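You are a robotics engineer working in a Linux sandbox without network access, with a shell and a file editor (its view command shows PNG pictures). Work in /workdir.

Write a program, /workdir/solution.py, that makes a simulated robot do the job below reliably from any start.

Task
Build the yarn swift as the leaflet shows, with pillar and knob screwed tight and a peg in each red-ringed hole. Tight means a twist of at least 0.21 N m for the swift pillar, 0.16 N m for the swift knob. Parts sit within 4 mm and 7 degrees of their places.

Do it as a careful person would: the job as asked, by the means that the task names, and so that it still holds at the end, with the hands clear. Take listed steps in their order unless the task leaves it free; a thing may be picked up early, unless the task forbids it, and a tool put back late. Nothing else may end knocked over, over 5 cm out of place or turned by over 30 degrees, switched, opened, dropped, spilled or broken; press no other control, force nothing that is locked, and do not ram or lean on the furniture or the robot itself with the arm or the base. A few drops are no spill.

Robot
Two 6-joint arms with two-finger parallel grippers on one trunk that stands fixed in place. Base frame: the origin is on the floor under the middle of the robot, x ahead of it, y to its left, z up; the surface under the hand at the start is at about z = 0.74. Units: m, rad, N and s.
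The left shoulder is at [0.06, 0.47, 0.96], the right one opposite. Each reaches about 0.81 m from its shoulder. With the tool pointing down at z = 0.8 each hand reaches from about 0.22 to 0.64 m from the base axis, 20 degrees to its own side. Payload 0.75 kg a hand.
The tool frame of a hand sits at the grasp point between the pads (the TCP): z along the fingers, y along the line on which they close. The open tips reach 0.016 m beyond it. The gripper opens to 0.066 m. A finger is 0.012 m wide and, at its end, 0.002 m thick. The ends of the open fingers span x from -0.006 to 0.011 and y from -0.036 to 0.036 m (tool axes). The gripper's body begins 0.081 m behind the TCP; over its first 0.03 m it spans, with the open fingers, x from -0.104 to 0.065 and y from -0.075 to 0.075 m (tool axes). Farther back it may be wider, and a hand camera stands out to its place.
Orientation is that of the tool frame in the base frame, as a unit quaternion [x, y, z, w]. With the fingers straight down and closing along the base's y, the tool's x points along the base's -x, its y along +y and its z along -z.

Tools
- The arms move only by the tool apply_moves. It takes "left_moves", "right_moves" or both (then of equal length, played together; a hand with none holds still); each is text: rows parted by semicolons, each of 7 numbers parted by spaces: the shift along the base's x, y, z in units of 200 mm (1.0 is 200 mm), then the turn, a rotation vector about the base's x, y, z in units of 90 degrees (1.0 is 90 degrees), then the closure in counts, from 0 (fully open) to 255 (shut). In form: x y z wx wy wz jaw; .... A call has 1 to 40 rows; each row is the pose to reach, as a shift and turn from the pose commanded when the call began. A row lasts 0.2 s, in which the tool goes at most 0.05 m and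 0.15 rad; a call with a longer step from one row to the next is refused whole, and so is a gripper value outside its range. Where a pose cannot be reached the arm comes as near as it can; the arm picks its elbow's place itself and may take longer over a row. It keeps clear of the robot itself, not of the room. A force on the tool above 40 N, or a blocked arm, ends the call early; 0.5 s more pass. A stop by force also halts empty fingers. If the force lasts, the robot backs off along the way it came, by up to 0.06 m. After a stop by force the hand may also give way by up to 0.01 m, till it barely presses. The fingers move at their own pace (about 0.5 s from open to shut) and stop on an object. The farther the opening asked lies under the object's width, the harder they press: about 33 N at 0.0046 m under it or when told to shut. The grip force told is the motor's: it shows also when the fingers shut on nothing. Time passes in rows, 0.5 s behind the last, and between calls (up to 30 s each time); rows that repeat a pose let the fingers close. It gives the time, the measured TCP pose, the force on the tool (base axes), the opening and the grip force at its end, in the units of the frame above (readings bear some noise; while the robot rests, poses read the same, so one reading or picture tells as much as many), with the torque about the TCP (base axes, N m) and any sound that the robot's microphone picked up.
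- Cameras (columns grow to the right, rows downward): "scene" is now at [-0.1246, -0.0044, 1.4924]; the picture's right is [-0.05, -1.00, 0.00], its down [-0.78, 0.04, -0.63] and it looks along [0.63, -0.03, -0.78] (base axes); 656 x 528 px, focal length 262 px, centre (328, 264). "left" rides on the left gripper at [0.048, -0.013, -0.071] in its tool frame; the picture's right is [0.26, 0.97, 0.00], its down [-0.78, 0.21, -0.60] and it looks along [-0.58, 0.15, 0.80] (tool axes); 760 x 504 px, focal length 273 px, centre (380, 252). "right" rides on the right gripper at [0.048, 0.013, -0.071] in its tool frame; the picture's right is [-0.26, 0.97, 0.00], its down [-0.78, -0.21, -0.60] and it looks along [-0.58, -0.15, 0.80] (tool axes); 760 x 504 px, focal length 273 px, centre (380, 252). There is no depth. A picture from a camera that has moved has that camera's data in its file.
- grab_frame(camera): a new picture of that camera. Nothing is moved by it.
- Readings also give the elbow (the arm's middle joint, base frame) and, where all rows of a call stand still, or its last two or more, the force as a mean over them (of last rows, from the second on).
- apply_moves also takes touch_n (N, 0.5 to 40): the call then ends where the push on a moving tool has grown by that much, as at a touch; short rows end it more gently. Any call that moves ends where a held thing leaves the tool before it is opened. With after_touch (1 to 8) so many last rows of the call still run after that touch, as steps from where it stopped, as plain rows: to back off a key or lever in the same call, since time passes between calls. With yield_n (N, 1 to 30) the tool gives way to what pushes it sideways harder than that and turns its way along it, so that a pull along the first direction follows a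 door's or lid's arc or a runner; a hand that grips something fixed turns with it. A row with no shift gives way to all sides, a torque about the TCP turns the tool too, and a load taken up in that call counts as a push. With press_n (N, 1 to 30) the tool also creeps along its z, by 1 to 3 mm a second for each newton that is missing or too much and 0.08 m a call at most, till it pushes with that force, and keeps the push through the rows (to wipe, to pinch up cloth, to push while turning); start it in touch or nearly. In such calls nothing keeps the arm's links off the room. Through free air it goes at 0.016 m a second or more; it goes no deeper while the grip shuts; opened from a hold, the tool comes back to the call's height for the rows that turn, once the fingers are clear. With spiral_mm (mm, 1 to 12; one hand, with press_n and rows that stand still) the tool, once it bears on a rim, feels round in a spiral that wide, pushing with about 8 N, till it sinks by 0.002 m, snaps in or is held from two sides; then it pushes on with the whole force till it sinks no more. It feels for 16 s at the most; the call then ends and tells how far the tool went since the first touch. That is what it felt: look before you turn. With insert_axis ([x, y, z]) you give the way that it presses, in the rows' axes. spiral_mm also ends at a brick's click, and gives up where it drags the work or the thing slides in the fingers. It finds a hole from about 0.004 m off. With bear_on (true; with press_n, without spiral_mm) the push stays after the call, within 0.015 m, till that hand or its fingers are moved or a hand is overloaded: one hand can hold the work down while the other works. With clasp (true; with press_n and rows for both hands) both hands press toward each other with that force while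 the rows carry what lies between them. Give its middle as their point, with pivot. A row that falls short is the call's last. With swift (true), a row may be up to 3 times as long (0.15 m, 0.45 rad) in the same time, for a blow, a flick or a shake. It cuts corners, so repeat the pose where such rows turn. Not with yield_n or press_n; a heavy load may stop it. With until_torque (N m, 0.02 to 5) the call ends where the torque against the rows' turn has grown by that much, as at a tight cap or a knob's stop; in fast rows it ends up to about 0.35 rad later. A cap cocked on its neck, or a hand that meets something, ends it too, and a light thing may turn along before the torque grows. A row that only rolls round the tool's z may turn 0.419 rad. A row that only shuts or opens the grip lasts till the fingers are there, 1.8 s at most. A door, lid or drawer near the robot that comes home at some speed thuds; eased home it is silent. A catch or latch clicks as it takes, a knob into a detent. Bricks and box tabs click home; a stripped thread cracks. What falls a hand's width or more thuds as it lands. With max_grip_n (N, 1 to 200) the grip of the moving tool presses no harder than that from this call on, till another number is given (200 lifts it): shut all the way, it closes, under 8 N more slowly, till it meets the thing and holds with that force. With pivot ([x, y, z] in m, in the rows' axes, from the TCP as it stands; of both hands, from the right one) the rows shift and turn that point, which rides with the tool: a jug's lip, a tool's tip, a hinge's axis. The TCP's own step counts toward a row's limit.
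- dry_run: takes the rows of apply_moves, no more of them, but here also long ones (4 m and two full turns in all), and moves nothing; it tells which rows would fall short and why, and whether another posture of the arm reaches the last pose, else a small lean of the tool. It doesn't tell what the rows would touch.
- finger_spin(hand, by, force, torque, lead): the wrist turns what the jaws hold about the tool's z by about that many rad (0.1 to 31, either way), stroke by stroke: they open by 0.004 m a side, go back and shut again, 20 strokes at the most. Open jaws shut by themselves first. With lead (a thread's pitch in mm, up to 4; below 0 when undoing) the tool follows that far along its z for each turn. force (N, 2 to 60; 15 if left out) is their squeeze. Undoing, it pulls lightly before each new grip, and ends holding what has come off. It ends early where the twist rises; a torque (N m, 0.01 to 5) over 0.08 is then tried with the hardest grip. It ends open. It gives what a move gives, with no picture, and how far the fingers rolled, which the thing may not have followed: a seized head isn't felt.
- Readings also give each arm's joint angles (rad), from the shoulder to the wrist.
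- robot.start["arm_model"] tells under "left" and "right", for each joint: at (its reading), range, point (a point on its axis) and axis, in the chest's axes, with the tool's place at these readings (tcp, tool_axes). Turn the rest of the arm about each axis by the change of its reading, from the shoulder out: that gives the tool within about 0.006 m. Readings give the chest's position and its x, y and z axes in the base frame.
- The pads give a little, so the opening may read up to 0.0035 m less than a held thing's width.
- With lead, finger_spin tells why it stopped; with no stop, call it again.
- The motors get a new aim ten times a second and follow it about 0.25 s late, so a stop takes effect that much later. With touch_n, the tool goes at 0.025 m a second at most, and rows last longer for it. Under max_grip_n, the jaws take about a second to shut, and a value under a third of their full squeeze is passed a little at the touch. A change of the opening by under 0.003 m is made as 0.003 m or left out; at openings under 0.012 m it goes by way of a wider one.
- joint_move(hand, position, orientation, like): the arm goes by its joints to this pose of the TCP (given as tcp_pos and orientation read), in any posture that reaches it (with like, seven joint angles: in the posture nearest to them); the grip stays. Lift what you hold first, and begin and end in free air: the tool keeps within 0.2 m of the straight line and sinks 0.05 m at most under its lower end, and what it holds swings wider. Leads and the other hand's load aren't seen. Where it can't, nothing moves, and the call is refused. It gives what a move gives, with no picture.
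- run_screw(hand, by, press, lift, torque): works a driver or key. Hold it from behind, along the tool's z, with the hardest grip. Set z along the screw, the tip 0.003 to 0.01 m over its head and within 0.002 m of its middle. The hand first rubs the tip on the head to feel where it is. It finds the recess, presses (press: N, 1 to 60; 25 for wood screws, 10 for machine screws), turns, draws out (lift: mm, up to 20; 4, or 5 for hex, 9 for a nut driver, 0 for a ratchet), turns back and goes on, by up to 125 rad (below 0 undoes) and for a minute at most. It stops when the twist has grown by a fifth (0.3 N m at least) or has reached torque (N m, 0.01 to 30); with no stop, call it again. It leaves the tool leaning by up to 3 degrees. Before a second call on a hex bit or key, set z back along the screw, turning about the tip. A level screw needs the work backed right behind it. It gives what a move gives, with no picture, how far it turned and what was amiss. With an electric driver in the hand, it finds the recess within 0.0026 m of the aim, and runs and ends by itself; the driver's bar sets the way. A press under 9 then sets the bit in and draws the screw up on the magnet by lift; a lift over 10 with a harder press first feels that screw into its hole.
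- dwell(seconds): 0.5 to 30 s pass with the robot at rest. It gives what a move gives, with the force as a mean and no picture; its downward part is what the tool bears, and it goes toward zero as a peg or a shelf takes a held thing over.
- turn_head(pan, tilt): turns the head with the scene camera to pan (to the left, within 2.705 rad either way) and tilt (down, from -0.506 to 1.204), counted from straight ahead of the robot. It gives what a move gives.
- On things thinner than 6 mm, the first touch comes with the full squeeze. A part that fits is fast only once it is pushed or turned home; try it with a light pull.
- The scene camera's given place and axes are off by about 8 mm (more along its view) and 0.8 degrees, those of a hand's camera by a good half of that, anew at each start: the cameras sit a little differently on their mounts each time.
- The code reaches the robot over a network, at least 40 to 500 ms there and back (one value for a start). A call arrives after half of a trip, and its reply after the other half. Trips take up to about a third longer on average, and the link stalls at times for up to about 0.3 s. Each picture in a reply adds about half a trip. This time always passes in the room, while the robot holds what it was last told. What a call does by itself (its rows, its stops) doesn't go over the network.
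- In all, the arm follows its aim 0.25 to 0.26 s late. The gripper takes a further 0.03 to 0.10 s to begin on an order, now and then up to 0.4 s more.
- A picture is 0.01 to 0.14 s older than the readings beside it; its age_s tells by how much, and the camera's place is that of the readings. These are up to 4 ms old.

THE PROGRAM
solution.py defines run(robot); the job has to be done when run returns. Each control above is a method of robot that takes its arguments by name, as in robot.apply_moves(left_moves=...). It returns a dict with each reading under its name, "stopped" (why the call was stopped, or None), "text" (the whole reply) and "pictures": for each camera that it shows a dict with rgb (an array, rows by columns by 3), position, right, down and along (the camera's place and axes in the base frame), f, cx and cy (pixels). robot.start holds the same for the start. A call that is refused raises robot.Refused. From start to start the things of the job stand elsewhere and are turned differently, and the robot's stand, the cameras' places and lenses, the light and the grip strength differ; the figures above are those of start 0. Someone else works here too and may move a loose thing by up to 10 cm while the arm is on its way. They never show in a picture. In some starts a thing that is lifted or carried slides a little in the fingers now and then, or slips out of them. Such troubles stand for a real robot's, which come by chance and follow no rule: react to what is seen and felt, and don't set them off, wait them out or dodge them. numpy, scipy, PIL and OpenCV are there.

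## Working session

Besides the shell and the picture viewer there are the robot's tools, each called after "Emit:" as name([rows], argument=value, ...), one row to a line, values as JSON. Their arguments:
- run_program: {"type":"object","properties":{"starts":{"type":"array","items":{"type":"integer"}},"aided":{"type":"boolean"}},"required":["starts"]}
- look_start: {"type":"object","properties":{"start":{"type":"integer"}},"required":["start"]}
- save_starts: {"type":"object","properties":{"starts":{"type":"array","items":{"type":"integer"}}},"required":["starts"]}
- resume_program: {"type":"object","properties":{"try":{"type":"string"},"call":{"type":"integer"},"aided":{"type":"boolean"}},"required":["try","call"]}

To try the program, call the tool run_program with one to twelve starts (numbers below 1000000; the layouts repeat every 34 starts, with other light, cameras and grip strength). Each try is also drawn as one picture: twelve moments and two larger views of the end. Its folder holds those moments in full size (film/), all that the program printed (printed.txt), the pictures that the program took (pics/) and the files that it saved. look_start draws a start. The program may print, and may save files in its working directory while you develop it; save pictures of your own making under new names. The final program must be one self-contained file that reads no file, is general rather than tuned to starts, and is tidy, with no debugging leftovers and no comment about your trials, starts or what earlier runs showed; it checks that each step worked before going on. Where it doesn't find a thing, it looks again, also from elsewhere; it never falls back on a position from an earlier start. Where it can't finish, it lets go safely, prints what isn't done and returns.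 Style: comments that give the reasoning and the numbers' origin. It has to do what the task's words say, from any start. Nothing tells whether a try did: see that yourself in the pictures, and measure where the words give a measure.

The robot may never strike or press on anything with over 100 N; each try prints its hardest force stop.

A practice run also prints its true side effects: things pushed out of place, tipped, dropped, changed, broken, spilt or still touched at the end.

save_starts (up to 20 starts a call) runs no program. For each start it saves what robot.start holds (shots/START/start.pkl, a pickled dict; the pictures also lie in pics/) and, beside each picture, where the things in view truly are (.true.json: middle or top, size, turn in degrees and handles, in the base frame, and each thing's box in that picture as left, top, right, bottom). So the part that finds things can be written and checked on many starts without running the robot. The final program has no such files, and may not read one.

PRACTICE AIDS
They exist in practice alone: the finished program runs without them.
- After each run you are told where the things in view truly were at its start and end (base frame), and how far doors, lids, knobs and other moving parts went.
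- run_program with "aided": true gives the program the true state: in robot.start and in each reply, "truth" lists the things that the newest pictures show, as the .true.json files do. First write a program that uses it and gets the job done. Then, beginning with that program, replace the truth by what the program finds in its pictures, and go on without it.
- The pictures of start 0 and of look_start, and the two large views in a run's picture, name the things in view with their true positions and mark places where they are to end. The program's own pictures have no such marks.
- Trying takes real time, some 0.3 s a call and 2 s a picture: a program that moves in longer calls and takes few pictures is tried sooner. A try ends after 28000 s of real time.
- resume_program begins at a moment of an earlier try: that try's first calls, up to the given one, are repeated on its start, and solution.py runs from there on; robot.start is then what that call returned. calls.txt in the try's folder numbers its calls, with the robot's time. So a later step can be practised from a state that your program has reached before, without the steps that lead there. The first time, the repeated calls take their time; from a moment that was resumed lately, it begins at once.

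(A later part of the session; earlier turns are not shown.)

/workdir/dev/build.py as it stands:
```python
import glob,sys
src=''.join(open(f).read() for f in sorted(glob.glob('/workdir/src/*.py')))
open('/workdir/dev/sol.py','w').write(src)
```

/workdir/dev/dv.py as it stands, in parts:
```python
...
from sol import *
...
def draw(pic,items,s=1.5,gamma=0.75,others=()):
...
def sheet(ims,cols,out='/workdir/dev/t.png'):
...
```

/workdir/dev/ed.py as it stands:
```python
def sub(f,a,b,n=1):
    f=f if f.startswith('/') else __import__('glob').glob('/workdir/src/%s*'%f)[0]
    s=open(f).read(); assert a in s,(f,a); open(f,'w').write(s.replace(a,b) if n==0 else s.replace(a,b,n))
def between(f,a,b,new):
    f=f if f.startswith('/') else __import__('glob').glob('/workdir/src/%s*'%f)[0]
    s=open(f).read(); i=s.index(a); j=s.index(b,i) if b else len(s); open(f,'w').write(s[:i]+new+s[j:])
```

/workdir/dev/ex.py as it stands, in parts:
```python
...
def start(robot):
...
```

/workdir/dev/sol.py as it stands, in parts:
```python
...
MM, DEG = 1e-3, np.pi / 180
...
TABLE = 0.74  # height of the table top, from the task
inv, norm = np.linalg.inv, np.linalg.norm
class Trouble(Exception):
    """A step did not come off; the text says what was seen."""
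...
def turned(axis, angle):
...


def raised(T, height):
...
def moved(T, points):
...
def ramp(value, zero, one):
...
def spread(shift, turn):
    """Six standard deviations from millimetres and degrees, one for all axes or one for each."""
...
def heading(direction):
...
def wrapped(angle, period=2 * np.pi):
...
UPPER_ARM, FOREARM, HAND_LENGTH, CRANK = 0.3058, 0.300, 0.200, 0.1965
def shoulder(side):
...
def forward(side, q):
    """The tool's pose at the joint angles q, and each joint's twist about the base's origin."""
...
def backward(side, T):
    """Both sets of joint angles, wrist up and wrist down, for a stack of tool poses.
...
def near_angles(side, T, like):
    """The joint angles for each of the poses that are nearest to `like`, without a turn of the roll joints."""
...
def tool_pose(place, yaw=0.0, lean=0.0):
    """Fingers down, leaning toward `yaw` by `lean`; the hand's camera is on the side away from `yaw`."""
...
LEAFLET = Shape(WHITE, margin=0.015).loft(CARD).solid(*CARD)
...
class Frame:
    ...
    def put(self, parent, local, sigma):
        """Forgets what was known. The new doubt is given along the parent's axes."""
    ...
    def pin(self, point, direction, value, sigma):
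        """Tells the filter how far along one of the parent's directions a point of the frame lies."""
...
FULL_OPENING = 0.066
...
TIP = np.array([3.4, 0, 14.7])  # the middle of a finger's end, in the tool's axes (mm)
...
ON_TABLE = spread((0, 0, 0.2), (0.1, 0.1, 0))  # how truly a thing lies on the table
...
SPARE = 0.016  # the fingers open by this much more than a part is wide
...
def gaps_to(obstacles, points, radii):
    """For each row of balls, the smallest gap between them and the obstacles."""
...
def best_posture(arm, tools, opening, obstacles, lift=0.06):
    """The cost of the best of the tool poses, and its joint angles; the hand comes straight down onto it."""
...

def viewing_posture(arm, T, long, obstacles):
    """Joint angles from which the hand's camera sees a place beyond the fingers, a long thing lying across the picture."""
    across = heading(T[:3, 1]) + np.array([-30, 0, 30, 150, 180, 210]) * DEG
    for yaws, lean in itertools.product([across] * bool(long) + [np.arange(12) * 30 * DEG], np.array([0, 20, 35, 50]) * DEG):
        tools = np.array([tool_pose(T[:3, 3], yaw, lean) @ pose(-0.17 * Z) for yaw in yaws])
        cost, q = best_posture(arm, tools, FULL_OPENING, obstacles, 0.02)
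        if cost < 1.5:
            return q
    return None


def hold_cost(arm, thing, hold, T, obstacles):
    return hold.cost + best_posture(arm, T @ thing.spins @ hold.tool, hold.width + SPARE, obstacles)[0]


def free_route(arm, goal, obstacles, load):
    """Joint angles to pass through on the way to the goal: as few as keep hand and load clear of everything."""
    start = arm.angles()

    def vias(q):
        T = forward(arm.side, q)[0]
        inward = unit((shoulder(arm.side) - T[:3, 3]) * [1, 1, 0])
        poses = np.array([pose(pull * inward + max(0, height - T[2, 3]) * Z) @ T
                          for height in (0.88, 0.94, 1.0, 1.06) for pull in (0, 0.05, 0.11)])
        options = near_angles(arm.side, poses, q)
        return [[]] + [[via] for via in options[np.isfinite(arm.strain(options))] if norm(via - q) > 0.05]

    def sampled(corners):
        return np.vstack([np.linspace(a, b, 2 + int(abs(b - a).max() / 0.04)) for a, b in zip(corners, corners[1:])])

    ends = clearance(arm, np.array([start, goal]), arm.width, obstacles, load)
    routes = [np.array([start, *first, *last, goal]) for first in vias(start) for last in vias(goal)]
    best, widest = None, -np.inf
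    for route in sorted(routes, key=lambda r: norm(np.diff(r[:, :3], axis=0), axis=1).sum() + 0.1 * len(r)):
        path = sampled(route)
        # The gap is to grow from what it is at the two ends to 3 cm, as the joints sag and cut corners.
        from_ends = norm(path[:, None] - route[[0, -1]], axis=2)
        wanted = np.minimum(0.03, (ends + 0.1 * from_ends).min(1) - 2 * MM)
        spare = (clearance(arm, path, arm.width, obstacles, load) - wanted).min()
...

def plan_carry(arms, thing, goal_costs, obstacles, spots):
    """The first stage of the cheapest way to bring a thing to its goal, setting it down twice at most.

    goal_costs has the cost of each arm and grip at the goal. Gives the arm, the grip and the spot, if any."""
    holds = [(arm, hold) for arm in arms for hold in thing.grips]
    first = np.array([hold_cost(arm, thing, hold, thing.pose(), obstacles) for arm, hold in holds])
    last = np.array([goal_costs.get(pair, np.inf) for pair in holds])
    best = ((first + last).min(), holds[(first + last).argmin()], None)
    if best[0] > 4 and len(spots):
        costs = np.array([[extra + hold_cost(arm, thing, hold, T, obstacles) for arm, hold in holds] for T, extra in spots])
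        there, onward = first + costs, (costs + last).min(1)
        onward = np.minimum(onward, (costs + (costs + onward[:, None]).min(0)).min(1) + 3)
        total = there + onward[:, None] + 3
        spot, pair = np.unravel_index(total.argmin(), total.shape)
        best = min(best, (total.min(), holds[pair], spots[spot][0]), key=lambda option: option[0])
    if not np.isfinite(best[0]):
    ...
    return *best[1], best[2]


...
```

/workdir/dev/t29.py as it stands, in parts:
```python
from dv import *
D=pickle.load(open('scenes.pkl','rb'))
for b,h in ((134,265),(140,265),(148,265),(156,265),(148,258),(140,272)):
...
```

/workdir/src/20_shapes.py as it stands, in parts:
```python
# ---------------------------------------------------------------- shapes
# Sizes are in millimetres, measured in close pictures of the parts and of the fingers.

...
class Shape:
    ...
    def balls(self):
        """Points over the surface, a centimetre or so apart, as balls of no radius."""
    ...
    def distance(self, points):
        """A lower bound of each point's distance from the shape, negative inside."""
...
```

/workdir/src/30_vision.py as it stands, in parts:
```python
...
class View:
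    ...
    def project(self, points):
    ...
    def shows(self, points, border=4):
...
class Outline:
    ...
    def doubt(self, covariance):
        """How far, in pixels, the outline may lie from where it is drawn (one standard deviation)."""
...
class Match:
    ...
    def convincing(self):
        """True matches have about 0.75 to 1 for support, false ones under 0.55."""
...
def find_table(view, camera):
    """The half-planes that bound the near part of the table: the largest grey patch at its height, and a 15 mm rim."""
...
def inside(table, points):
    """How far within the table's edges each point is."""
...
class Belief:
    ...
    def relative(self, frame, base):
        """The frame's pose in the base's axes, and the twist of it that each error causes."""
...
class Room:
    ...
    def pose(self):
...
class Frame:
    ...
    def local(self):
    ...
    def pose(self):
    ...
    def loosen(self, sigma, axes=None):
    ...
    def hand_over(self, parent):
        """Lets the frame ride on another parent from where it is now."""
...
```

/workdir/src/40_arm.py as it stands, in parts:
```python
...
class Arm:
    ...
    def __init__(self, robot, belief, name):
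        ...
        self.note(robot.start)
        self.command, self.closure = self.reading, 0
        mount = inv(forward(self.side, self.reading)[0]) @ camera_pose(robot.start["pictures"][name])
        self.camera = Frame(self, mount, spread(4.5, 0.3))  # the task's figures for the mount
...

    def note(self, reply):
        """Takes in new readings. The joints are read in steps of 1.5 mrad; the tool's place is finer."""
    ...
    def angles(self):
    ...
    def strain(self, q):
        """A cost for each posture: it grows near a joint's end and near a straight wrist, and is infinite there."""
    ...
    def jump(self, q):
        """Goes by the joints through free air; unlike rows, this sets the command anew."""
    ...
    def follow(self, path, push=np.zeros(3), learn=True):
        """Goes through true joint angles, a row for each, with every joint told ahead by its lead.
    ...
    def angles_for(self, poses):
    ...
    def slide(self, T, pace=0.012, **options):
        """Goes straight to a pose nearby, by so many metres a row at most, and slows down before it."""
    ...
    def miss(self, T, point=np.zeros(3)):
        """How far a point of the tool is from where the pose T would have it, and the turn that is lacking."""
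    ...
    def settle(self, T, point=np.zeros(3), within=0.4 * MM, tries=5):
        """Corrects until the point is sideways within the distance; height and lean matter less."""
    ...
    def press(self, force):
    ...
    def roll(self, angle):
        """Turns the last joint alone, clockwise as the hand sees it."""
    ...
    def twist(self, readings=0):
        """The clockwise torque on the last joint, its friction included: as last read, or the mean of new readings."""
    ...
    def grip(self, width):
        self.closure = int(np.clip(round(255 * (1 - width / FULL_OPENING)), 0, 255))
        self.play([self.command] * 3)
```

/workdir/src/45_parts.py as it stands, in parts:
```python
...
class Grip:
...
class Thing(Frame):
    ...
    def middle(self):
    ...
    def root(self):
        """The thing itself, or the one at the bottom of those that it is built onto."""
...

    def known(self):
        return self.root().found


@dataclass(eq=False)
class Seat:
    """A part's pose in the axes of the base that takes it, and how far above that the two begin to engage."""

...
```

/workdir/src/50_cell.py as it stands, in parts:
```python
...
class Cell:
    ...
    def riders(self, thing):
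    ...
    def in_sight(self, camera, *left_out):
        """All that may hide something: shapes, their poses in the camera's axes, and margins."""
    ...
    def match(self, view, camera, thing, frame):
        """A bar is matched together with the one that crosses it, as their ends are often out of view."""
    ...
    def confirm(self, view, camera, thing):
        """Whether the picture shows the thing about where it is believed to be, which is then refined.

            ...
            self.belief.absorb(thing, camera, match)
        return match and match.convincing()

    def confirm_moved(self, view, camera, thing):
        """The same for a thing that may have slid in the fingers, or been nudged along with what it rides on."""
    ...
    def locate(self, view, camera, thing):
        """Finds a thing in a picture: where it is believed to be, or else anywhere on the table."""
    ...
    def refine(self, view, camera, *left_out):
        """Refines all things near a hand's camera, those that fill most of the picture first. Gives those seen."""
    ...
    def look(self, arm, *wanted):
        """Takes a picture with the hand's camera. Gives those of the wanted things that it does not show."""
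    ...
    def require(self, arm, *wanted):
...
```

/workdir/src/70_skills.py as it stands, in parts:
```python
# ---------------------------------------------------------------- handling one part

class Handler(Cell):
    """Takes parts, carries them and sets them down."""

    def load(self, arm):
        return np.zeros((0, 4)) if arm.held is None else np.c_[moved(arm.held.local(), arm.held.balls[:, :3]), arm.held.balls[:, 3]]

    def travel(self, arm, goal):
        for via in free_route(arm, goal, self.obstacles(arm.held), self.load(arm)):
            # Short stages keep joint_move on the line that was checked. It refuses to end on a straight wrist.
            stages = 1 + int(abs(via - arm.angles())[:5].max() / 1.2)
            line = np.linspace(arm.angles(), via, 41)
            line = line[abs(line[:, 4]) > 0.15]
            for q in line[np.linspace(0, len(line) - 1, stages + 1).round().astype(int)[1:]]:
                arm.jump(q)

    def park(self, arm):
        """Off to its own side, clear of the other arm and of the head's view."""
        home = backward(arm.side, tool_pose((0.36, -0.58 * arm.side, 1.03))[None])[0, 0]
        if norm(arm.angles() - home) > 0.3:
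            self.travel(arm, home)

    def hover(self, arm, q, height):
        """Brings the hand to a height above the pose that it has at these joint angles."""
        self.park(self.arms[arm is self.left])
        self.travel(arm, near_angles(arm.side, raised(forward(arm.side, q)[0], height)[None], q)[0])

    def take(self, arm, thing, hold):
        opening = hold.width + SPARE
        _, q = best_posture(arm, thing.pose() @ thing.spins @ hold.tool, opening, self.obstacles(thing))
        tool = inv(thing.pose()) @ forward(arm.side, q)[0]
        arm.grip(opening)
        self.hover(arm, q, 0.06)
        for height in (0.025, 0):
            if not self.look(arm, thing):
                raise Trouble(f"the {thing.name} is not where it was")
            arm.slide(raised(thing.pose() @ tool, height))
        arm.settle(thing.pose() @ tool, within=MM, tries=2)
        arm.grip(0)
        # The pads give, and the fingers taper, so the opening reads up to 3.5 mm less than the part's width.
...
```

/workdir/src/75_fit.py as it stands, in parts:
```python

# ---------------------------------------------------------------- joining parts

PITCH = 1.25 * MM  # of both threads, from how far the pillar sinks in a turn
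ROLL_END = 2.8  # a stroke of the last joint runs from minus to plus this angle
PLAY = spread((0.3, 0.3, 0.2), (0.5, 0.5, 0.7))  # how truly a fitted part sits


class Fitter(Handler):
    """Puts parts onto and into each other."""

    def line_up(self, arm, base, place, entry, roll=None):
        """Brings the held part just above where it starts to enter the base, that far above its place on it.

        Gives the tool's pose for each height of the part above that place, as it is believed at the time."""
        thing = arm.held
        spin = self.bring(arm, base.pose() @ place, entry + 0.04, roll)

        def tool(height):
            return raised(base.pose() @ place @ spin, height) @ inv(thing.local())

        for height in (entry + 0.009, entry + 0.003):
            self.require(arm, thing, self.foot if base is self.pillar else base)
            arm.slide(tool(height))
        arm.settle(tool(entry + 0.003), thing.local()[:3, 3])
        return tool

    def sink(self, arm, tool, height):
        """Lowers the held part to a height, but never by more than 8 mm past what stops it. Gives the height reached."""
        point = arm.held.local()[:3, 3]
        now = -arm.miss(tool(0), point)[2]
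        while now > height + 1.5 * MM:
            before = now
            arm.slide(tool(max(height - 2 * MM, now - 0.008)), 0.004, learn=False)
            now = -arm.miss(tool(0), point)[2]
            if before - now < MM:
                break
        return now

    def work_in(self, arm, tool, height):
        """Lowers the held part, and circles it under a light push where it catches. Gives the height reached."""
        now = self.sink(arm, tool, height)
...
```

```bash
cd /workdir; export OMP_NUM_THREADS=1; cat > /tmp/e.py <<'E'
import sys; sys.path.insert(0,'/workdir/dev')
from ed import *
sub('40','''        self.command, self.closure = self.reading, 0
''','''        self.command, self.closure, self.opening = self.reading, 0, FULL_OPENING
''')
sub('40','''        self.closure = int(np.clip(''','''        self.opening = width or self.opening
        self.closure = int(np.clip(''')
between('60','def viewing_posture','def hold_cost','''def viewing_posture(arm, thing, place, obstacles):
    """Joint angles from which the hand's camera sees a place beyond the fingers, a long thing lying across the picture."""
    choices = [np.arange(12) * 30 * DEG]
    if thing.known() and not thing.round:
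        choices.insert(0, heading(thing.pose()[:3, 1]) + np.array([-30, 0, 30, 150, 180, 210]) * DEG)
    for yaws, lean in itertools.product(choices, np.array([0, 20, 35, 50]) * DEG):
        tools = np.array([tool_pose(place, yaw, lean) @ pose(-0.17 * Z) for yaw in yaws])
        cost, q = best_posture(arm, tools, FULL_OPENING, obstacles, 0.02)
        if cost < 1.5:
            return q
    return None


''')
between('60','def hold_cost','def free_route','''def hold_cost(arm, thing, hold, T, obstacles):
    return hold.cost + best_posture(arm, T @ thing.spins @ hold.tool, hold.width + SPARE, obstacles)[0]


def hold_costs(arms, thing, T, obstacles):
    """The cost of holding the thing at a pose, by arm and by grip."""
    return np.array([[hold_cost(arm, thing, hold, T, obstacles) for hold in thing.grips] for arm in arms])


def reach_costs(arms, thing, poses):
    """The same for many poses at once, by reach alone. A nearly straight elbow leaves no room for corrections."""
    costs = np.zeros((len(poses), len(arms), len(thing.grips)))
    for (i, arm), (k, hold) in itertools.product(enumerate(arms), enumerate(thing.grips)):
        q = backward(arm.side, (poses[:, None] @ thing.spins[::1 + thing.round] @ hold.tool).reshape(-1, 4, 4))
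        cost = arm.strain(q) + 2 * ramp(q[..., 2] - CRANK, 0.8, 0.3) ** 2
        costs[:, i, k] = hold.cost + cost.min(0).reshape(len(poses), -1).min(1)
    return costs


def carry_cost(first, last):
    """The cost of a carry from those at both its ends: in one grip, with a new grip, or by both hands in turn."""
    first, last = np.minimum(first, 20), np.minimum(last, 20)
    return np.min([(first + last).min((-2, -1)), (first.min(-1) + last.min(-1)).min(-1) + 2,
                   first.min() + last.min((-2, -1)) + 4], 0)


''')
between('60','def plan_carry',None,'''def plan_carry(arms, thing, last, obstacles, spots):
    """The first stage of the cheapest way to bring a thing to its goal, setting it down twice at most.

    last has the cost of each arm and grip at the goal. Gives the arm, the grip and the spot, if any."""
    holds = list(itertools.product(arms, thing.grips))
    first, last = hold_costs(arms, thing, thing.pose(), obstacles).ravel(), last.ravel()
    best = ((first + last).min(), holds[(first + last).argmin()], None)
    if best[0] > 4 and len(spots):
        costs = np.array([hold_costs(arms, thing, T, obstacles).ravel() for T in spots])
        there, onward = first + costs, (costs + last).min(1)
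        onward = np.minimum(onward, (costs + (costs + onward[:, None]).min(0)).min(1) + 3)
        total = there + onward[:, None] + 3
        spot, pair = np.unravel_index(total.argmin(), total.shape)
        best = min(best, (total.min(), holds[pair], spots[spot]), key=lambda option: option[0])
    if not np.isfinite(best[0]):
        raise Trouble(f"no hand can take the {thing.name} where it has to go")
    return *best[1], best[2]


''')
open('/workdir/src/65_find.py','w').write('''# ---------------------------------------------------------------- going about and looking for things

class Finder(Cell):
    """Moves the hands through free air, and uses them and the head to find things."""

    def travel(self, arm, goal):
        load = np.zeros((0, 4))
        if arm.held:
            load = np.c_[moved(arm.held.local(), arm.held.balls[:, :3]), arm.held.balls[:, 3]]
        for via in free_route(arm, goal, self.obstacles(arm.held), load):
            # Short stages keep joint_move on the line that was checked. It refuses to end on a straight wrist.
            stages = 1 + int(abs(via - arm.angles())[:5].max() / 1.2)
            line = np.linspace(arm.angles(), via, 41)
            line = line[abs(line[:, 4]) > 0.15]
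            for q in line[np.linspace(0, len(line) - 1, stages + 1).round().astype(int)[1:]]:
                arm.jump(q)

    def park(self, *arms):
        """Off to its own side, clear of the other arm and of the head's view."""
        for arm in arms:
            home = backward(arm.side, tool_pose((0.36, -0.58 * arm.side, 1.03))[None])[0, 0]
            if norm(arm.angles() - home) > 0.3:
                self.travel(arm, home)

    def go(self, arm, q):
        self.park(self.arms[arm is self.left])
        self.travel(arm, q)

    def overview(self):
        self.park(*self.arms)
        view = self.view(self.head)
        self.table = find_table(view, self.head.pose())
        return view

    def inspect(self, thing, place):
        """Seeks a thing around a place with the camera of the nearer hand, and then with that of the other."""
        for arm in sorted(self.arms, key=lambda arm: norm(place - shoulder(arm.side))):
            q = viewing_posture(arm, thing, place, self.obstacles())
            if q is not None:
                self.go(arm, q)
                arm.grip(FULL_OPENING)
                view = self.view(arm.camera)
                if thing.parent is self.room:
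                    thing.sure = self.locate(view, arm.camera, thing)
                    self.refine(view, arm.camera, thing)
                else:
                    thing.sure = thing in self.refine(view, arm.camera) or self.confirm_moved(view, arm.camera, thing)
                if thing.sure:
                    return True
        return False

    def find(self, thing):
        """Looks for a thing where it was, then where the head sees it, then all over the table."""
        if thing.known() and self.inspect(thing, thing.middle()):
            return
        if not self.riders(thing):
            thing.lose(self.room)
        places = np.mgrid[0.3:0.75:0.2, -0.66:0.7:0.22, TABLE:TABLE + 1].reshape(3, -1).T
        places = sorted(places, key=lambda place: norm(place - thing.middle()))
        if self.locate(self.overview(), self.head, thing):
            places.insert(0, thing.middle())
        if not any(self.inspect(thing, place) for place in places):
            raise Trouble(f"the {thing.name} is nowhere to be seen")

    def take_stock(self):
        """Checks with the head that all is where it was, and looks closely at whatever is new or in doubt."""
        view = self.overview()
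        for thing in self.things:
            if thing.parent is not self.room:
                continue
            if thing is self.leaflet or not thing.known():
                self.locate(view, self.head, thing)
            elif self.confirm(view, self.head, thing) is False:
                thing.sure = False
        for thing in self.things:
            if not thing.sure and thing is not self.leaflet:
                self.find(thing)


''')
sub('45','''    def known(self):
        return self.root().found
''','''    def known(self):
        return self.root().found

    def lose(self, room):
        self.put(room, self.pose(), np.ones(6))
        self.found = self.sure = False
''')
sub('50','''        return match and match.convincing()
''','''        return match and bool(match.convincing())
''')
open('/workdir/src/70_skills.py','w').write('''# ---------------------------------------------------------------- handling one part

class Handler(Finder):
    """Takes parts, carries them and sets them down."""

    def hover(self, arm, q, height):
        """Brings the hand to a height above the pose that it has at these joint angles."""
        self.go(arm, near_angles(arm.side, raised(forward(arm.side, q)[0], height)[None], q)[0])

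    def clasp(self, arm, thing, hold):
        """Comes down onto a thing, looking twice on the way, and shuts on it. Gives the tool's pose in its axes."""
        opening = hold.width + SPARE
        _, q = best_posture(arm, thing.pose() @ thing.spins @ hold.tool, opening, self.obstacles(thing))
        tool = inv(thing.pose()) @ forward(arm.side, q)[0]
        arm.grip(opening)
        self.hover(arm, q, 0.06)
        for height in (0.025, 0):
            self.require(arm, thing)
            arm.slide(raised(thing.pose() @ tool, height))
        arm.settle(thing.pose() @ tool, within=MM, tries=2)
        arm.grip(0)
        # The pads give, and the fingers taper, so the opening reads up to 3.5 mm less than the part's width.
        if not -5 * MM < arm.width - hold.width < 2.5 * MM:
            thing.sure = False
            hold.cost += 0.5
            raise Trouble(f"the fingers shut to {arm.width / MM:.0f} mm on the {thing.name}")
        return tool

    def take(self, arm, thing, hold):
        tool = self.clasp(arm, thing, hold)
        arm.held = thing
        thing.root().loosen(spread((1.5, 1.5, 0), (0, 0, 1)) * (thing.root() is not thing))
        thing.hand_over(arm)
        thing.loosen(spread((1, 2, 1), (1.5, 2, 3)))
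        thing.pin(moved(tool, TIP * MM), Y, 0, 0.4 * MM)
        arm.slide(raised(arm.pose(), 0.05))
        self.require(arm, thing)

    def bring(self, arm, T, height, roll=None):
        """Carries the held thing to a height above the pose T, turned as suits the arm. Gives that turn."""
        thing = arm.held
        _, q = best_posture(arm, T @ thing.spins @ inv(thing.local()), arm.width + SPARE, self.obstacles(thing), height)
        if q is None:
            raise Trouble(f"the {thing.name} cannot be brought there as it is held")
        if roll is not None:
            q[5] = roll
        spin = inv(T) @ forward(arm.side, q)[0] @ thing.local()
        if thing.round:
            spin = turned(Z, heading(spin[:3, 0]))
        self.hover(arm, q, height)
        return spin

    def let_go(self, arm):
        arm.held = None
        arm.grip(arm.width + SPARE)
        arm.slide(raised(arm.pose(), 0.06), 0.02)

    def put_down(self, arm, T):
        thing = arm.held
        spin = self.bring(arm, T, 0.05)
        self.look(arm, thing)
        tool = T @ spin @ inv(thing.local())
        arm.slide(raised(tool, 0.008))
        arm.slide(raised(tool, -MM), 0.004, learn=False)
        thing.put(self.room, T, ON_TABLE + spread((3, 3, 0), (0, 0, 3)))
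        self.let_go(arm)
        self.require(arm, thing)

    def spots(self, thing):
        """Poses in which the thing would rest well within the table's edges and 3 cm from all else."""
        places = self.random.uniform((0.27, -0.7, TABLE), (0.66, 0.7, TABLE), (2000, 3))
        poses = np.array([pose(place, Z * self.random.uniform(0, 2 * np.pi)) @ thing.rests[k % len(thing.rests)]
                          for k, place in enumerate(places)])
        points = moved(poses, thing.balls[:, :3])
        return poses[(gaps_to(self.obstacles(thing), points, thing.balls[:, 3]) > 0.03) & (inside(self.table, points).min(1) > 0.04)]

    def fetch(self, thing, last):
        """Gets the thing into a hand and a grip whose cost at the goal is low, by way of the table if need be."""
        for _ in range(4):
            arm, hold, spot = plan_carry(self.arms, thing, last, self.obstacles(thing), self.spots(thing)[:120])
            self.take(arm, thing, hold)
            if spot is None:
                return arm
            self.put_down(arm, spot)
        raise Trouble(f"the {thing.name} could not be got into a fitting grip")

    def costs_at(self, thing, T):
        return hold_costs(self.arms, thing, T, self.obstacles(thing))


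''')
open('/workdir/src/75_fit.py','w').write('''# ---------------------------------------------------------------- joining parts

PITCH = 1.25 * MM  # of the coarser thread, from how far the pillar sinks in a turn
ROLL_END = 2.8  # a stroke of the last joint runs from minus to plus this angle
THREAD = 5 * MM  # the threads take hold this far above the seats
SEATED = 2.5 * MM  # the task allows 4 mm


class Fitter(Handler):
    """Puts parts onto and into each other."""

    def shaken(self, seat, turn=1):
        """At a touch the base may shift and turn (degrees) on the table, and the swift's arms may spin."""
        seat.base.root().loosen(spread((1.5, 1.5, 0), (0, 0, turn)))
        if self.lower.parent is self.pillar:
            self.lower.loosen(spread(0, (0, 0, 2 * turn)))

    def line_up(self, arm, seat, roll=None):
        """Brings the held part just above where it starts to enter.

        Gives the tool's pose for each height of the part above its place, as it is believed at the time."""
        thing = arm.held
        spin = self.bring(arm, seat.pose(), seat.entry + 0.04, roll)

        def tool(height):
            return raised(seat.pose() @ spin, height) @ inv(thing.local())

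        for height in (0.009, 0.003):
            # The held part hides most of the pillar, but the feet tell where it is.
            self.require(arm, thing, self.foot if seat.base is self.pillar else seat.base)
            arm.slide(tool(seat.entry + height))
        arm.settle(tool(seat.entry + 0.003), thing.local()[:3, 3])
        return tool

    def height(self, arm, tool):
        return -arm.miss(tool(0), arm.held.local()[:3, 3])[2]

    def sink(self, arm, tool, height):
        """Lowers the held part to a height, but never by more than 8 mm past what stops it. Gives the height reached."""
        now = self.height(arm, tool)
        while now > height + 1.5 * MM:
            before = now
            arm.slide(tool(max(height - 2 * MM, now - 0.008)), 0.004, learn=False)
            now = self.height(arm, tool)
            if before - now < MM:
                break
        return now

    def work_in(self, arm, tool, height):
        """Lowers the held part, and circles it under a light push where it catches."""
        now = self.sink(arm, tool, height)
        for radius in (1.5 * MM, 2.5 * MM, 3.5 * MM):
            if now < height + 1.5 * MM:
                break
            circling = [pose(radius * min(1, (16 - k) / 4) * turned(Z, k * np.pi / 5)[:3, 0]) for k in range(17)]
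            arm.follow(arm.angles_for(circling @ tool(now - 0.004)), learn=False)
            now = self.sink(arm, tool, height)

    def insert(self, arm, seat):
        """Lowers the held part into its place, and lets go of it only when it is seen to be down."""
        thing = arm.held
        for _ in range(3):
            tool = self.line_up(arm, seat)
            self.work_in(arm, tool, 0)
            self.shaken(seat)
            self.look(arm, thing)
            if self.height(arm, tool) < SEATED:
                arm.press(0)
                thing.put(seat.base, seat.place, PLAY + spread((0, 0, 1), 0))
                self.shaken(seat)
                self.let_go(arm)
                return self.require(arm, thing)
            arm.slide(tool(seat.entry + 0.03))
        raise Trouble(f"the {thing.name} does not go down into its place")

    def start_thread(self, arm, seat):
        """Sets the held part on its thread and gives it a first stroke."""
        thing = arm.held
        for _ in range(3):
            tool = self.line_up(arm, seat, roll=-ROLL_END * arm.side)
            self.work_in(arm, tool, THREAD)
            self.run_down(arm, THREAD, 0.05)
            self.shaken(seat, 4)
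            height = self.height(arm, tool)
            if height < THREAD + 2 * MM:
                arm.held = None
                return thing.put(seat.base, raised(seat.place, height), spread((0.4, 0.4, 1), (0.5, 0.5, 0.1)))
            arm.slide(raised(arm.pose(), 0.04))
        raise Trouble(f"the {thing.name} does not find its thread")

    def regrip(self, arm, thing, level):
        """Takes a part that is on its thread anew, with the last joint turned back and its axis on the part's.

        Gives the torque that the joint's own friction shows."""
        arm.press(0)
        arm.grip(0.046)
        arm.roll(-ROLL_END - 0.1 - arm.side * arm.reading[5])
        arm.roll(0.1)
        idle = arm.twist(3)
        self.require(arm, self.foot, thing)
        # The pads lie a little off the joint's axis, toward the camera.
        T = tool_pose(moved(thing.pose(), level * Z), heading(-arm.pose()[:3, 0])) @ pose(-MM * X)
        arm.slide(T)
        arm.settle(T, within=0.8 * MM, tries=3)
        arm.grip(0)
        if arm.width < 0.02:
            raise Trouble(f"the fingers missed the {thing.name}")
        return idle

    def run_down(self, arm, height, idle):
        """One stroke, in short steps where the seat may be near. True if the twist rose.

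        A free thread takes up to 0.08 N m, and a reading scatters by 0.03."""
        arm.press(8)
        while arm.side * arm.reading[5] < ROLL_END - 0.1:
            step = min(np.clip((height - 0.9 * MM) / PITCH * 2 * np.pi, 0.25, 1.4), ROLL_END - arm.side * arm.reading[5])
            arm.roll(step)
            height -= step / (2 * np.pi) * PITCH
            if arm.twist() > idle + 0.14:
                return True
        return False

    def tighten(self, arm, idle, torque, force):
        """Turns on by small steps, while a push keeps the feet from turning along. True if the torque was well passed."""
        arm.press(force)
        twists = [0]
        while len(twists) <= 12 and min(twists[-2:]) < torque + 0.12 and arm.side * arm.reading[5] < ROLL_END + 0.1:
            arm.roll(0.04)
            twists.append(arm.twist(3) - idle)
        return len(twists) > 2 and sorted(twists)[-2] > torque + 0.05

    def screw_home(self, arm, thing, seat, level, torque):
        """Screws a part down stroke by stroke, holding it at a level above its lower end, till it is tight."""
        force = 10
        for _ in range(12):
            idle = self.regrip(arm, thing, level)
            height = seat.height(thing)
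            rose = self.run_down(arm, height, idle)
            tight = rose and height < SEATED and self.tighten(arm, idle, torque, force)
            force = min(18, force + 4 * rose)
            self.shaken(seat, 10 if rose else 3)
            thing.put(seat.base, raised(seat.place, max(0, height - MM)), spread((0.4, 0.4, 1), (0.5, 0.5, 0.1)))
            if tight:
                arm.press(0)
                self.let_go(arm)
                return
        raise Trouble(f"the {thing.name} does not get tight")


''')
open('/workdir/src/80_build.py','w').write('''# ---------------------------------------------------------------- the job

class Builder(Fitter):
    """The leaflet's steps. Each goes on from whatever state it finds, so that it can be tried again."""

    def __init__(self, robot):
        super().__init__(robot)
        # As the leaflet's view from above shows, the arms lie midway between the feet.
        self.seats = {self.cross: seat(self.foot, 0, 0, 90, 23), self.pillar: seat(self.foot, 0, 22, 0, 12),
                      self.ring: seat(self.pillar, 0, 50, 0, 39.5), self.lower: seat(self.pillar, 0, 59, 45, 30.5),
                      self.upper: seat(self.lower, 0, 0, 90, 21.5), self.knob: seat(self.pillar, 0, 78, 0, 12)}
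        self.holes = [seat(bar, along, 2.2, 0, 15.8) for bar in (self.lower, self.upper) for along in (-114, 114)]
        self.site = None

    def on_foot(self, seat):
        return seat.place if seat.base is self.foot else self.on_foot(self.seats[seat.base]) @ seat.place

    def in_the_way(self, thing, sites):
        """For each site of the swift, whether a loose part lies where the feet go. The knob has to stay clear of the arms too."""
        feet = np.vstack([self.foot.balls[:, :3], moved(self.seats[self.cross].place, self.cross.balls[:, :3])])
        gaps = gaps_to([(thing.shape, thing.pose())], moved(sites, feet), np.zeros(len(feet)))
        return (gaps < 0.025) | (thing is self.knob) & (norm(sites[:, :2, 3] - thing.middle()[:2], axis=1) < 0.19)

    def choose_site(self):
        """The pose of the studded foot for which the whole job costs least, and whether it lies there already."""
        trials = np.random.default_rng(0).uniform((0.28, -0.3, 0), (0.6, 0.3, np.pi), (5000, 3))
        sites = np.array([self.foot.pose()] + [pose((x, y, TABLE), Z * yaw) for x, y, yaw in trials])
        hubs = sites[:, :3, 3]
        # The arms sweep 0.16 m about the hub, the hand needs some more beside the pegs, and the feet are 0.12 m long.
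        from_pegs = np.min([norm(hubs - socket.pose()[:3, 3], axis=1) for socket in self.sockets], 0)
        cost = 20 * ramp(from_pegs, 0.19, 0.16) + ramp(from_pegs, 0.26, 0.19) + 20 * ramp(inside(self.table, hubs), 0.125, 0.085)
        if self.leaflet.known():
            cost += 20 * ramp(LEAFLET.distance(moved(inv(self.leaflet.pose()), hubs + 0.09 * Z)), 0.18, 0.14)
        cost += 20 * ramp(np.min([norm((hubs - shoulder(arm.side))[:, :2], axis=1) for arm in self.arms], 0), 0.57, 0.6)
        keep = np.r_[0, 1 + np.argsort(cost[1:])[:1000]]
        sites, cost = sites[keep], cost[keep]

        def first(thing):
            return hold_costs(self.arms, thing, thing.pose(), [])

        def last(thing, seat):
            return reach_costs(self.arms, thing, raised(sites @ self.on_foot(seat), seat.entry + 0.04))

        cost[1:] += 1.5 + carry_cost(first(self.foot), reach_costs(self.arms, self.foot, sites[1:]))
        for thing, seat in self.seats.items():
            cost += carry_cost(first(thing), self.fit_for(thing, last(thing, seat))) + 1.5 * self.in_the_way(thing, sites)
        pegging = np.array([[carry_cost(first(peg), costs) for peg in self.pegs]
                            for costs in (last(self.pegs[0], hole) for hole in self.holes)])
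        cost += np.min([pegging[range(4), order].sum(0) for order in itertools.permutations(range(4))], 0) / 2
        return sites[cost.argmin()], cost.argmin() == 0

    def fit_for(self, thing, costs):
        """Only the first grip, the one from straight above, can screw a part on."""
        if thing in (self.pillar, self.knob):
            costs[..., 1:] = np.inf
        return costs

    def put_away(self, arm):
        """Gets rid of the held thing: a peg goes back into the block, all else onto the table, clear of the swift."""
        thing = arm.held
        hold, obstacles = Grip(inv(thing.local()), arm.width, 0), self.obstacles(thing)
        for socket in self.vacant(self.sockets) * (thing in self.pegs):
            if np.isfinite(hold_cost(arm, thing, hold, socket.pose(), obstacles)):
                return self.insert(arm, socket)
        spots = [T for T in self.spots(thing) if thing is self.foot
                 or norm(moved(T, thing.balls[:, :3])[:, :2] - self.site[:2, 3], axis=1).min() > (0.2 if thing.round else 0.16)]
        costs = [hold_cost(arm, thing, hold, T, obstacles) + 2 * norm(T[:3, 3] - thing.middle()) for T in spots[:300]]
        if not np.isfinite(costs).any():
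            raise Trouble(f"there is no place to put down the {thing.name}")
        return self.put_down(arm, spots[np.argmin(costs)])

    def vacant(self, seats):
        return [seat for seat in seats if all(seat.height(peg) > SEATED for peg in self.pegs)]

    def cross_feet(self):
        """Makes room where both hands can work, lays the studded foot there and the cross foot over it."""
        for _ in range(8):
            if self.cross.parent is self.foot:
                break
            self.site, there = self.choose_site()
            blocking = [thing for thing in self.seats if self.in_the_way(thing, self.site[None])[0]]
            if blocking:
                self.put_away(self.fetch(blocking[0], np.zeros((2, len(blocking[0].grips)))))
            elif there:
                break
            else:
                self.put_down(self.fetch(self.foot, self.costs_at(self.foot, self.site)), self.site)
        self.slip_on(self.cross)

    def slip_on(self, thing, seat=None):
        seat = seat or self.seats[thing]
        if seat.height(thing) > SEATED:
            self.insert(self.fetch(thing, self.costs_at(thing, seat.pose())), seat)
        if seat.height(thing) > SEATED:
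            raise Trouble(f"the {thing.name} is not down in its place")

    def screw_on(self, thing, level, torque):
        seat = self.seats[thing]
        if thing.parent is seat.base:
            tools = thing.pose() @ thing.spins @ tool_pose(level * Z)
            postures = {arm: best_posture(arm, tools, 0.046, self.obstacles(thing), 0.04) for arm in self.arms}
            arm = min(postures, key=lambda arm: postures[arm][0])
            if postures[arm][1] is None:
                raise Trouble(f"no hand can get at the {thing.name}")
            self.hover(arm, postures[arm][1], 0.04)
        else:
            arm = self.fetch(thing, self.fit_for(thing, self.costs_at(thing, seat.pose())))
            self.start_thread(arm, seat)
        self.screw_home(arm, thing, seat, level, torque)
        self.require(arm, self.foot, thing)

    def plant_pegs(self):
        """The holes that are hardest to reach come first, as a peg that stands is in the way of a leaning hand."""
        while holes := self.vacant(self.holes):
            pegs = [peg for peg in self.pegs if all(hole.height(peg) > SEATED for hole in self.holes)]
            first = [self.costs_at(peg, peg.pose()) for peg in pegs]
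            last = [self.costs_at(pegs[0], hole.pose()) for hole in holes]
            costs = np.array([[carry_cost(a, b) for b in last] for a in first])
            order = min(itertools.permutations(range(len(holes))), key=lambda order: costs[range(len(pegs)), order].sum())

            def urgency(k):
                arm = self.arms[(first[k] + last[order[k]]).min(1).argmin()]
                return (np.isfinite(first[k]).any(), pegs[k].parent is not self.block,
                        norm(holes[order[k]].pose()[:3, 3] - shoulder(arm.side)))

            k = max(range(len(pegs)), key=urgency)
            self.slip_on(pegs[k], holes[order[k]])

    def turn_arms(self):
        """The arms spin freely and may have been turned along. They are led back by a peg, or by an end."""
        self.find(self.lower)
        for _ in range(6):
            lying_at = heading(self.belief.relative(self.lower, self.foot)[0][:3, 0])
            turn = np.clip(wrapped(45 * DEG - lying_at, np.pi), -0.35, 0.35)
            if abs(turn) < 3 * DEG:
                return

            def swung(T, share):
                return self.pillar.pose() @ turned(Z, share * turn) @ inv(self.pillar.pose()) @ T

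            handles = [(peg, hold) for peg in self.pegs if peg.root() is self.foot for hold in peg.grips]
            handles += [(bar, grip((110, 0, 7), TIP, lean, 30)) for bar in (self.lower, self.upper) for lean in (0, -25, 25)]
            costs = {(arm, thing, hold): hold_cost(arm, thing, hold, thing.pose(), self.obstacles(thing))
                     + hold_cost(arm, thing, hold, swung(thing.pose(), 1), []) for arm in self.arms for thing, hold in handles}
            arm, thing, hold = min(costs, key=costs.get)
            if not np.isfinite(costs[arm, thing, hold]):
                break
            self.clasp(arm, thing, hold)
            arm.follow(arm.angles_for([swung(arm.pose(), share) for share in np.linspace(0.1, 1, 10)]), learn=False)
            self.lower.rest = self.lower.rest @ turned(Z, turn)
            self.shaken(self.seats[self.lower], 2)
            self.let_go(arm)
            self.require(arm, self.lower, self.foot)
        raise Trouble("the arms cannot be turned to their angle")

    def free_hands(self):
        """After trouble: what is still held is set down, and what has slipped out is marked as lost."""
        for arm in self.arms:
            arm.note(self.robot.dwell(seconds=0.5))
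            if arm.held and arm.width < arm.held.grips[0].width - 6 * MM:
                arm.held.lose(self.room)
                arm.held = None
            if not arm.held and arm.closure == 255 and arm.width > 3 * MM:
                arm.grip(arm.opening)
            if arm.pose()[2, 3] < TABLE + 0.18:
                arm.slide(raised(arm.pose(), 0.06), learn=False)
            if arm.held:
                self.put_away(arm)

    def steps(self):
        return [("the feet crossed", self.cross_feet),
                ("the pillar screwed tight", lambda: self.screw_on(self.pillar, 0.055, 0.21)),
                ("the ring put on", lambda: self.slip_on(self.ring)),
                ("the lower arm put on", lambda: self.slip_on(self.lower)),
                ("the upper arm put on", lambda: self.slip_on(self.upper)),
                ("the knob screwed tight", lambda: self.screw_on(self.knob, 0.0195, 0.16)),
                ("the arms set to their angle", self.turn_arms),
                ("the pegs put in", self.plant_pegs),
                ("the arms' angle checked", self.turn_arms)]

    def attempt(self, step):
        """True if the step came off in one of several tries, each from a fresh look at the table."""
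        for again in range(6):
            try:
                if again:
                    self.free_hands()
                self.take_stock()
                step()
                return True
            except Trouble as trouble:
                print(f"Trouble: {trouble}.")
        return False

    def withdraw(self):
        for _ in range(2):
            try:
                self.free_hands()
                return self.park(*self.arms)
            except Trouble as trouble:
                print(f"Trouble: {trouble}.")


def run(robot):
    robot.turn_head(pan=0.0, tilt=0.85)
    builder = Builder(robot)
    steps = builder.steps()
    while steps and builder.attempt(steps[0][1]):
        print(f"Done: {steps.pop(0)[0]}.")
    builder.withdraw()
    print("Not done: " + ", ".join(name for name, _ in steps) + "." if steps else "The yarn swift is built.")
''')
E
python3 /tmp/e.py; python3 dev/build.py; cd dev; python3 -c "import sol"
```

```text
(no output)
```

```bash
cd /workdir/dev; export OMP_NUM_THREADS=1; cat > lay.py <<'E'
"""layouts from the saved starts, by the head's picture"""
from dv import *
D={s:p for s,p,_ in pickle.load(open('scenes.pkl','rb'))}; out={}; ims=[]
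for s in range(34):
    st=pickle.load(open('/workdir/shots/%d/start.pkl'%s,'rb')); pic=D.get(s,st['pictures']['scene'])
    class R: start=st; grab_frame=staticmethod(lambda camera:{'pictures':{'scene':pic}})
    c=Builder(R); v=c.view(c.head); c.table=find_table(v,c.head.pose())
    for t in c.things:
        if t.parent is c.room and not t.known(): c.locate(v,c.head,t)
    out[s]=(c.table,{t.name:t.pose() for t in c.things if t.known() and t.parent is c.room})
    print(s,[t.name for t in c.things if not t.known()],end='; ')
    if s>11:
        C=c.head.pose(); p=v.project(moved(inv(C),np.array([.53,-.04,.74]))); im=draw(pic,[(t.shape,inv(C)@t.pose(),c.in_sight(c.head,t)) for t in c.things if t.known()],1.15,1); x,y=(p*1.15).astype(int); im=im[max(0,y-130):y+120,max(0,x-230):x+230].copy(); cv2.putText(im,str(s),(5,20),0,.7,(0,0,255),2); ims.append(im)
pickle.dump(out,open('layouts.pkl','wb')); sheet(ims,4)
E
time python3 lay.py
```

```text
0 []; 1 []; 2 []; 3 ['bearing ring']; 4 []; 5 []; 6 []; 7 []; 8 []; 9 []; 10 []; 11 []; 12 ['leaflet', 'bearing ring']; 13 ['leaflet', 'pillar']; 14 ['leaflet', 'lower arm']; 15 ['lower arm']; 16 ['cross foot', 'upper arm']; 17 []; 18 ['leaflet', 'pillar', 'bearing ring']; 19 ['lower arm']; 20 ['leaflet']; 21 ['leaflet']; 22 ['upper arm']; 23 []; 24 []; 25 []; 26 ['leaflet']; 27 ['cross foot', 'pillar']; 28 []; 29 ['cross foot', 'upper arm']; 30 []; 31 ['leaflet']; 32 ['cross foot', 'lower arm', 'upper arm', 'pillar']; 33 ['leaflet']; 
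real	1m47.541s
user	1m41.827s
sys	0m4.487s
```

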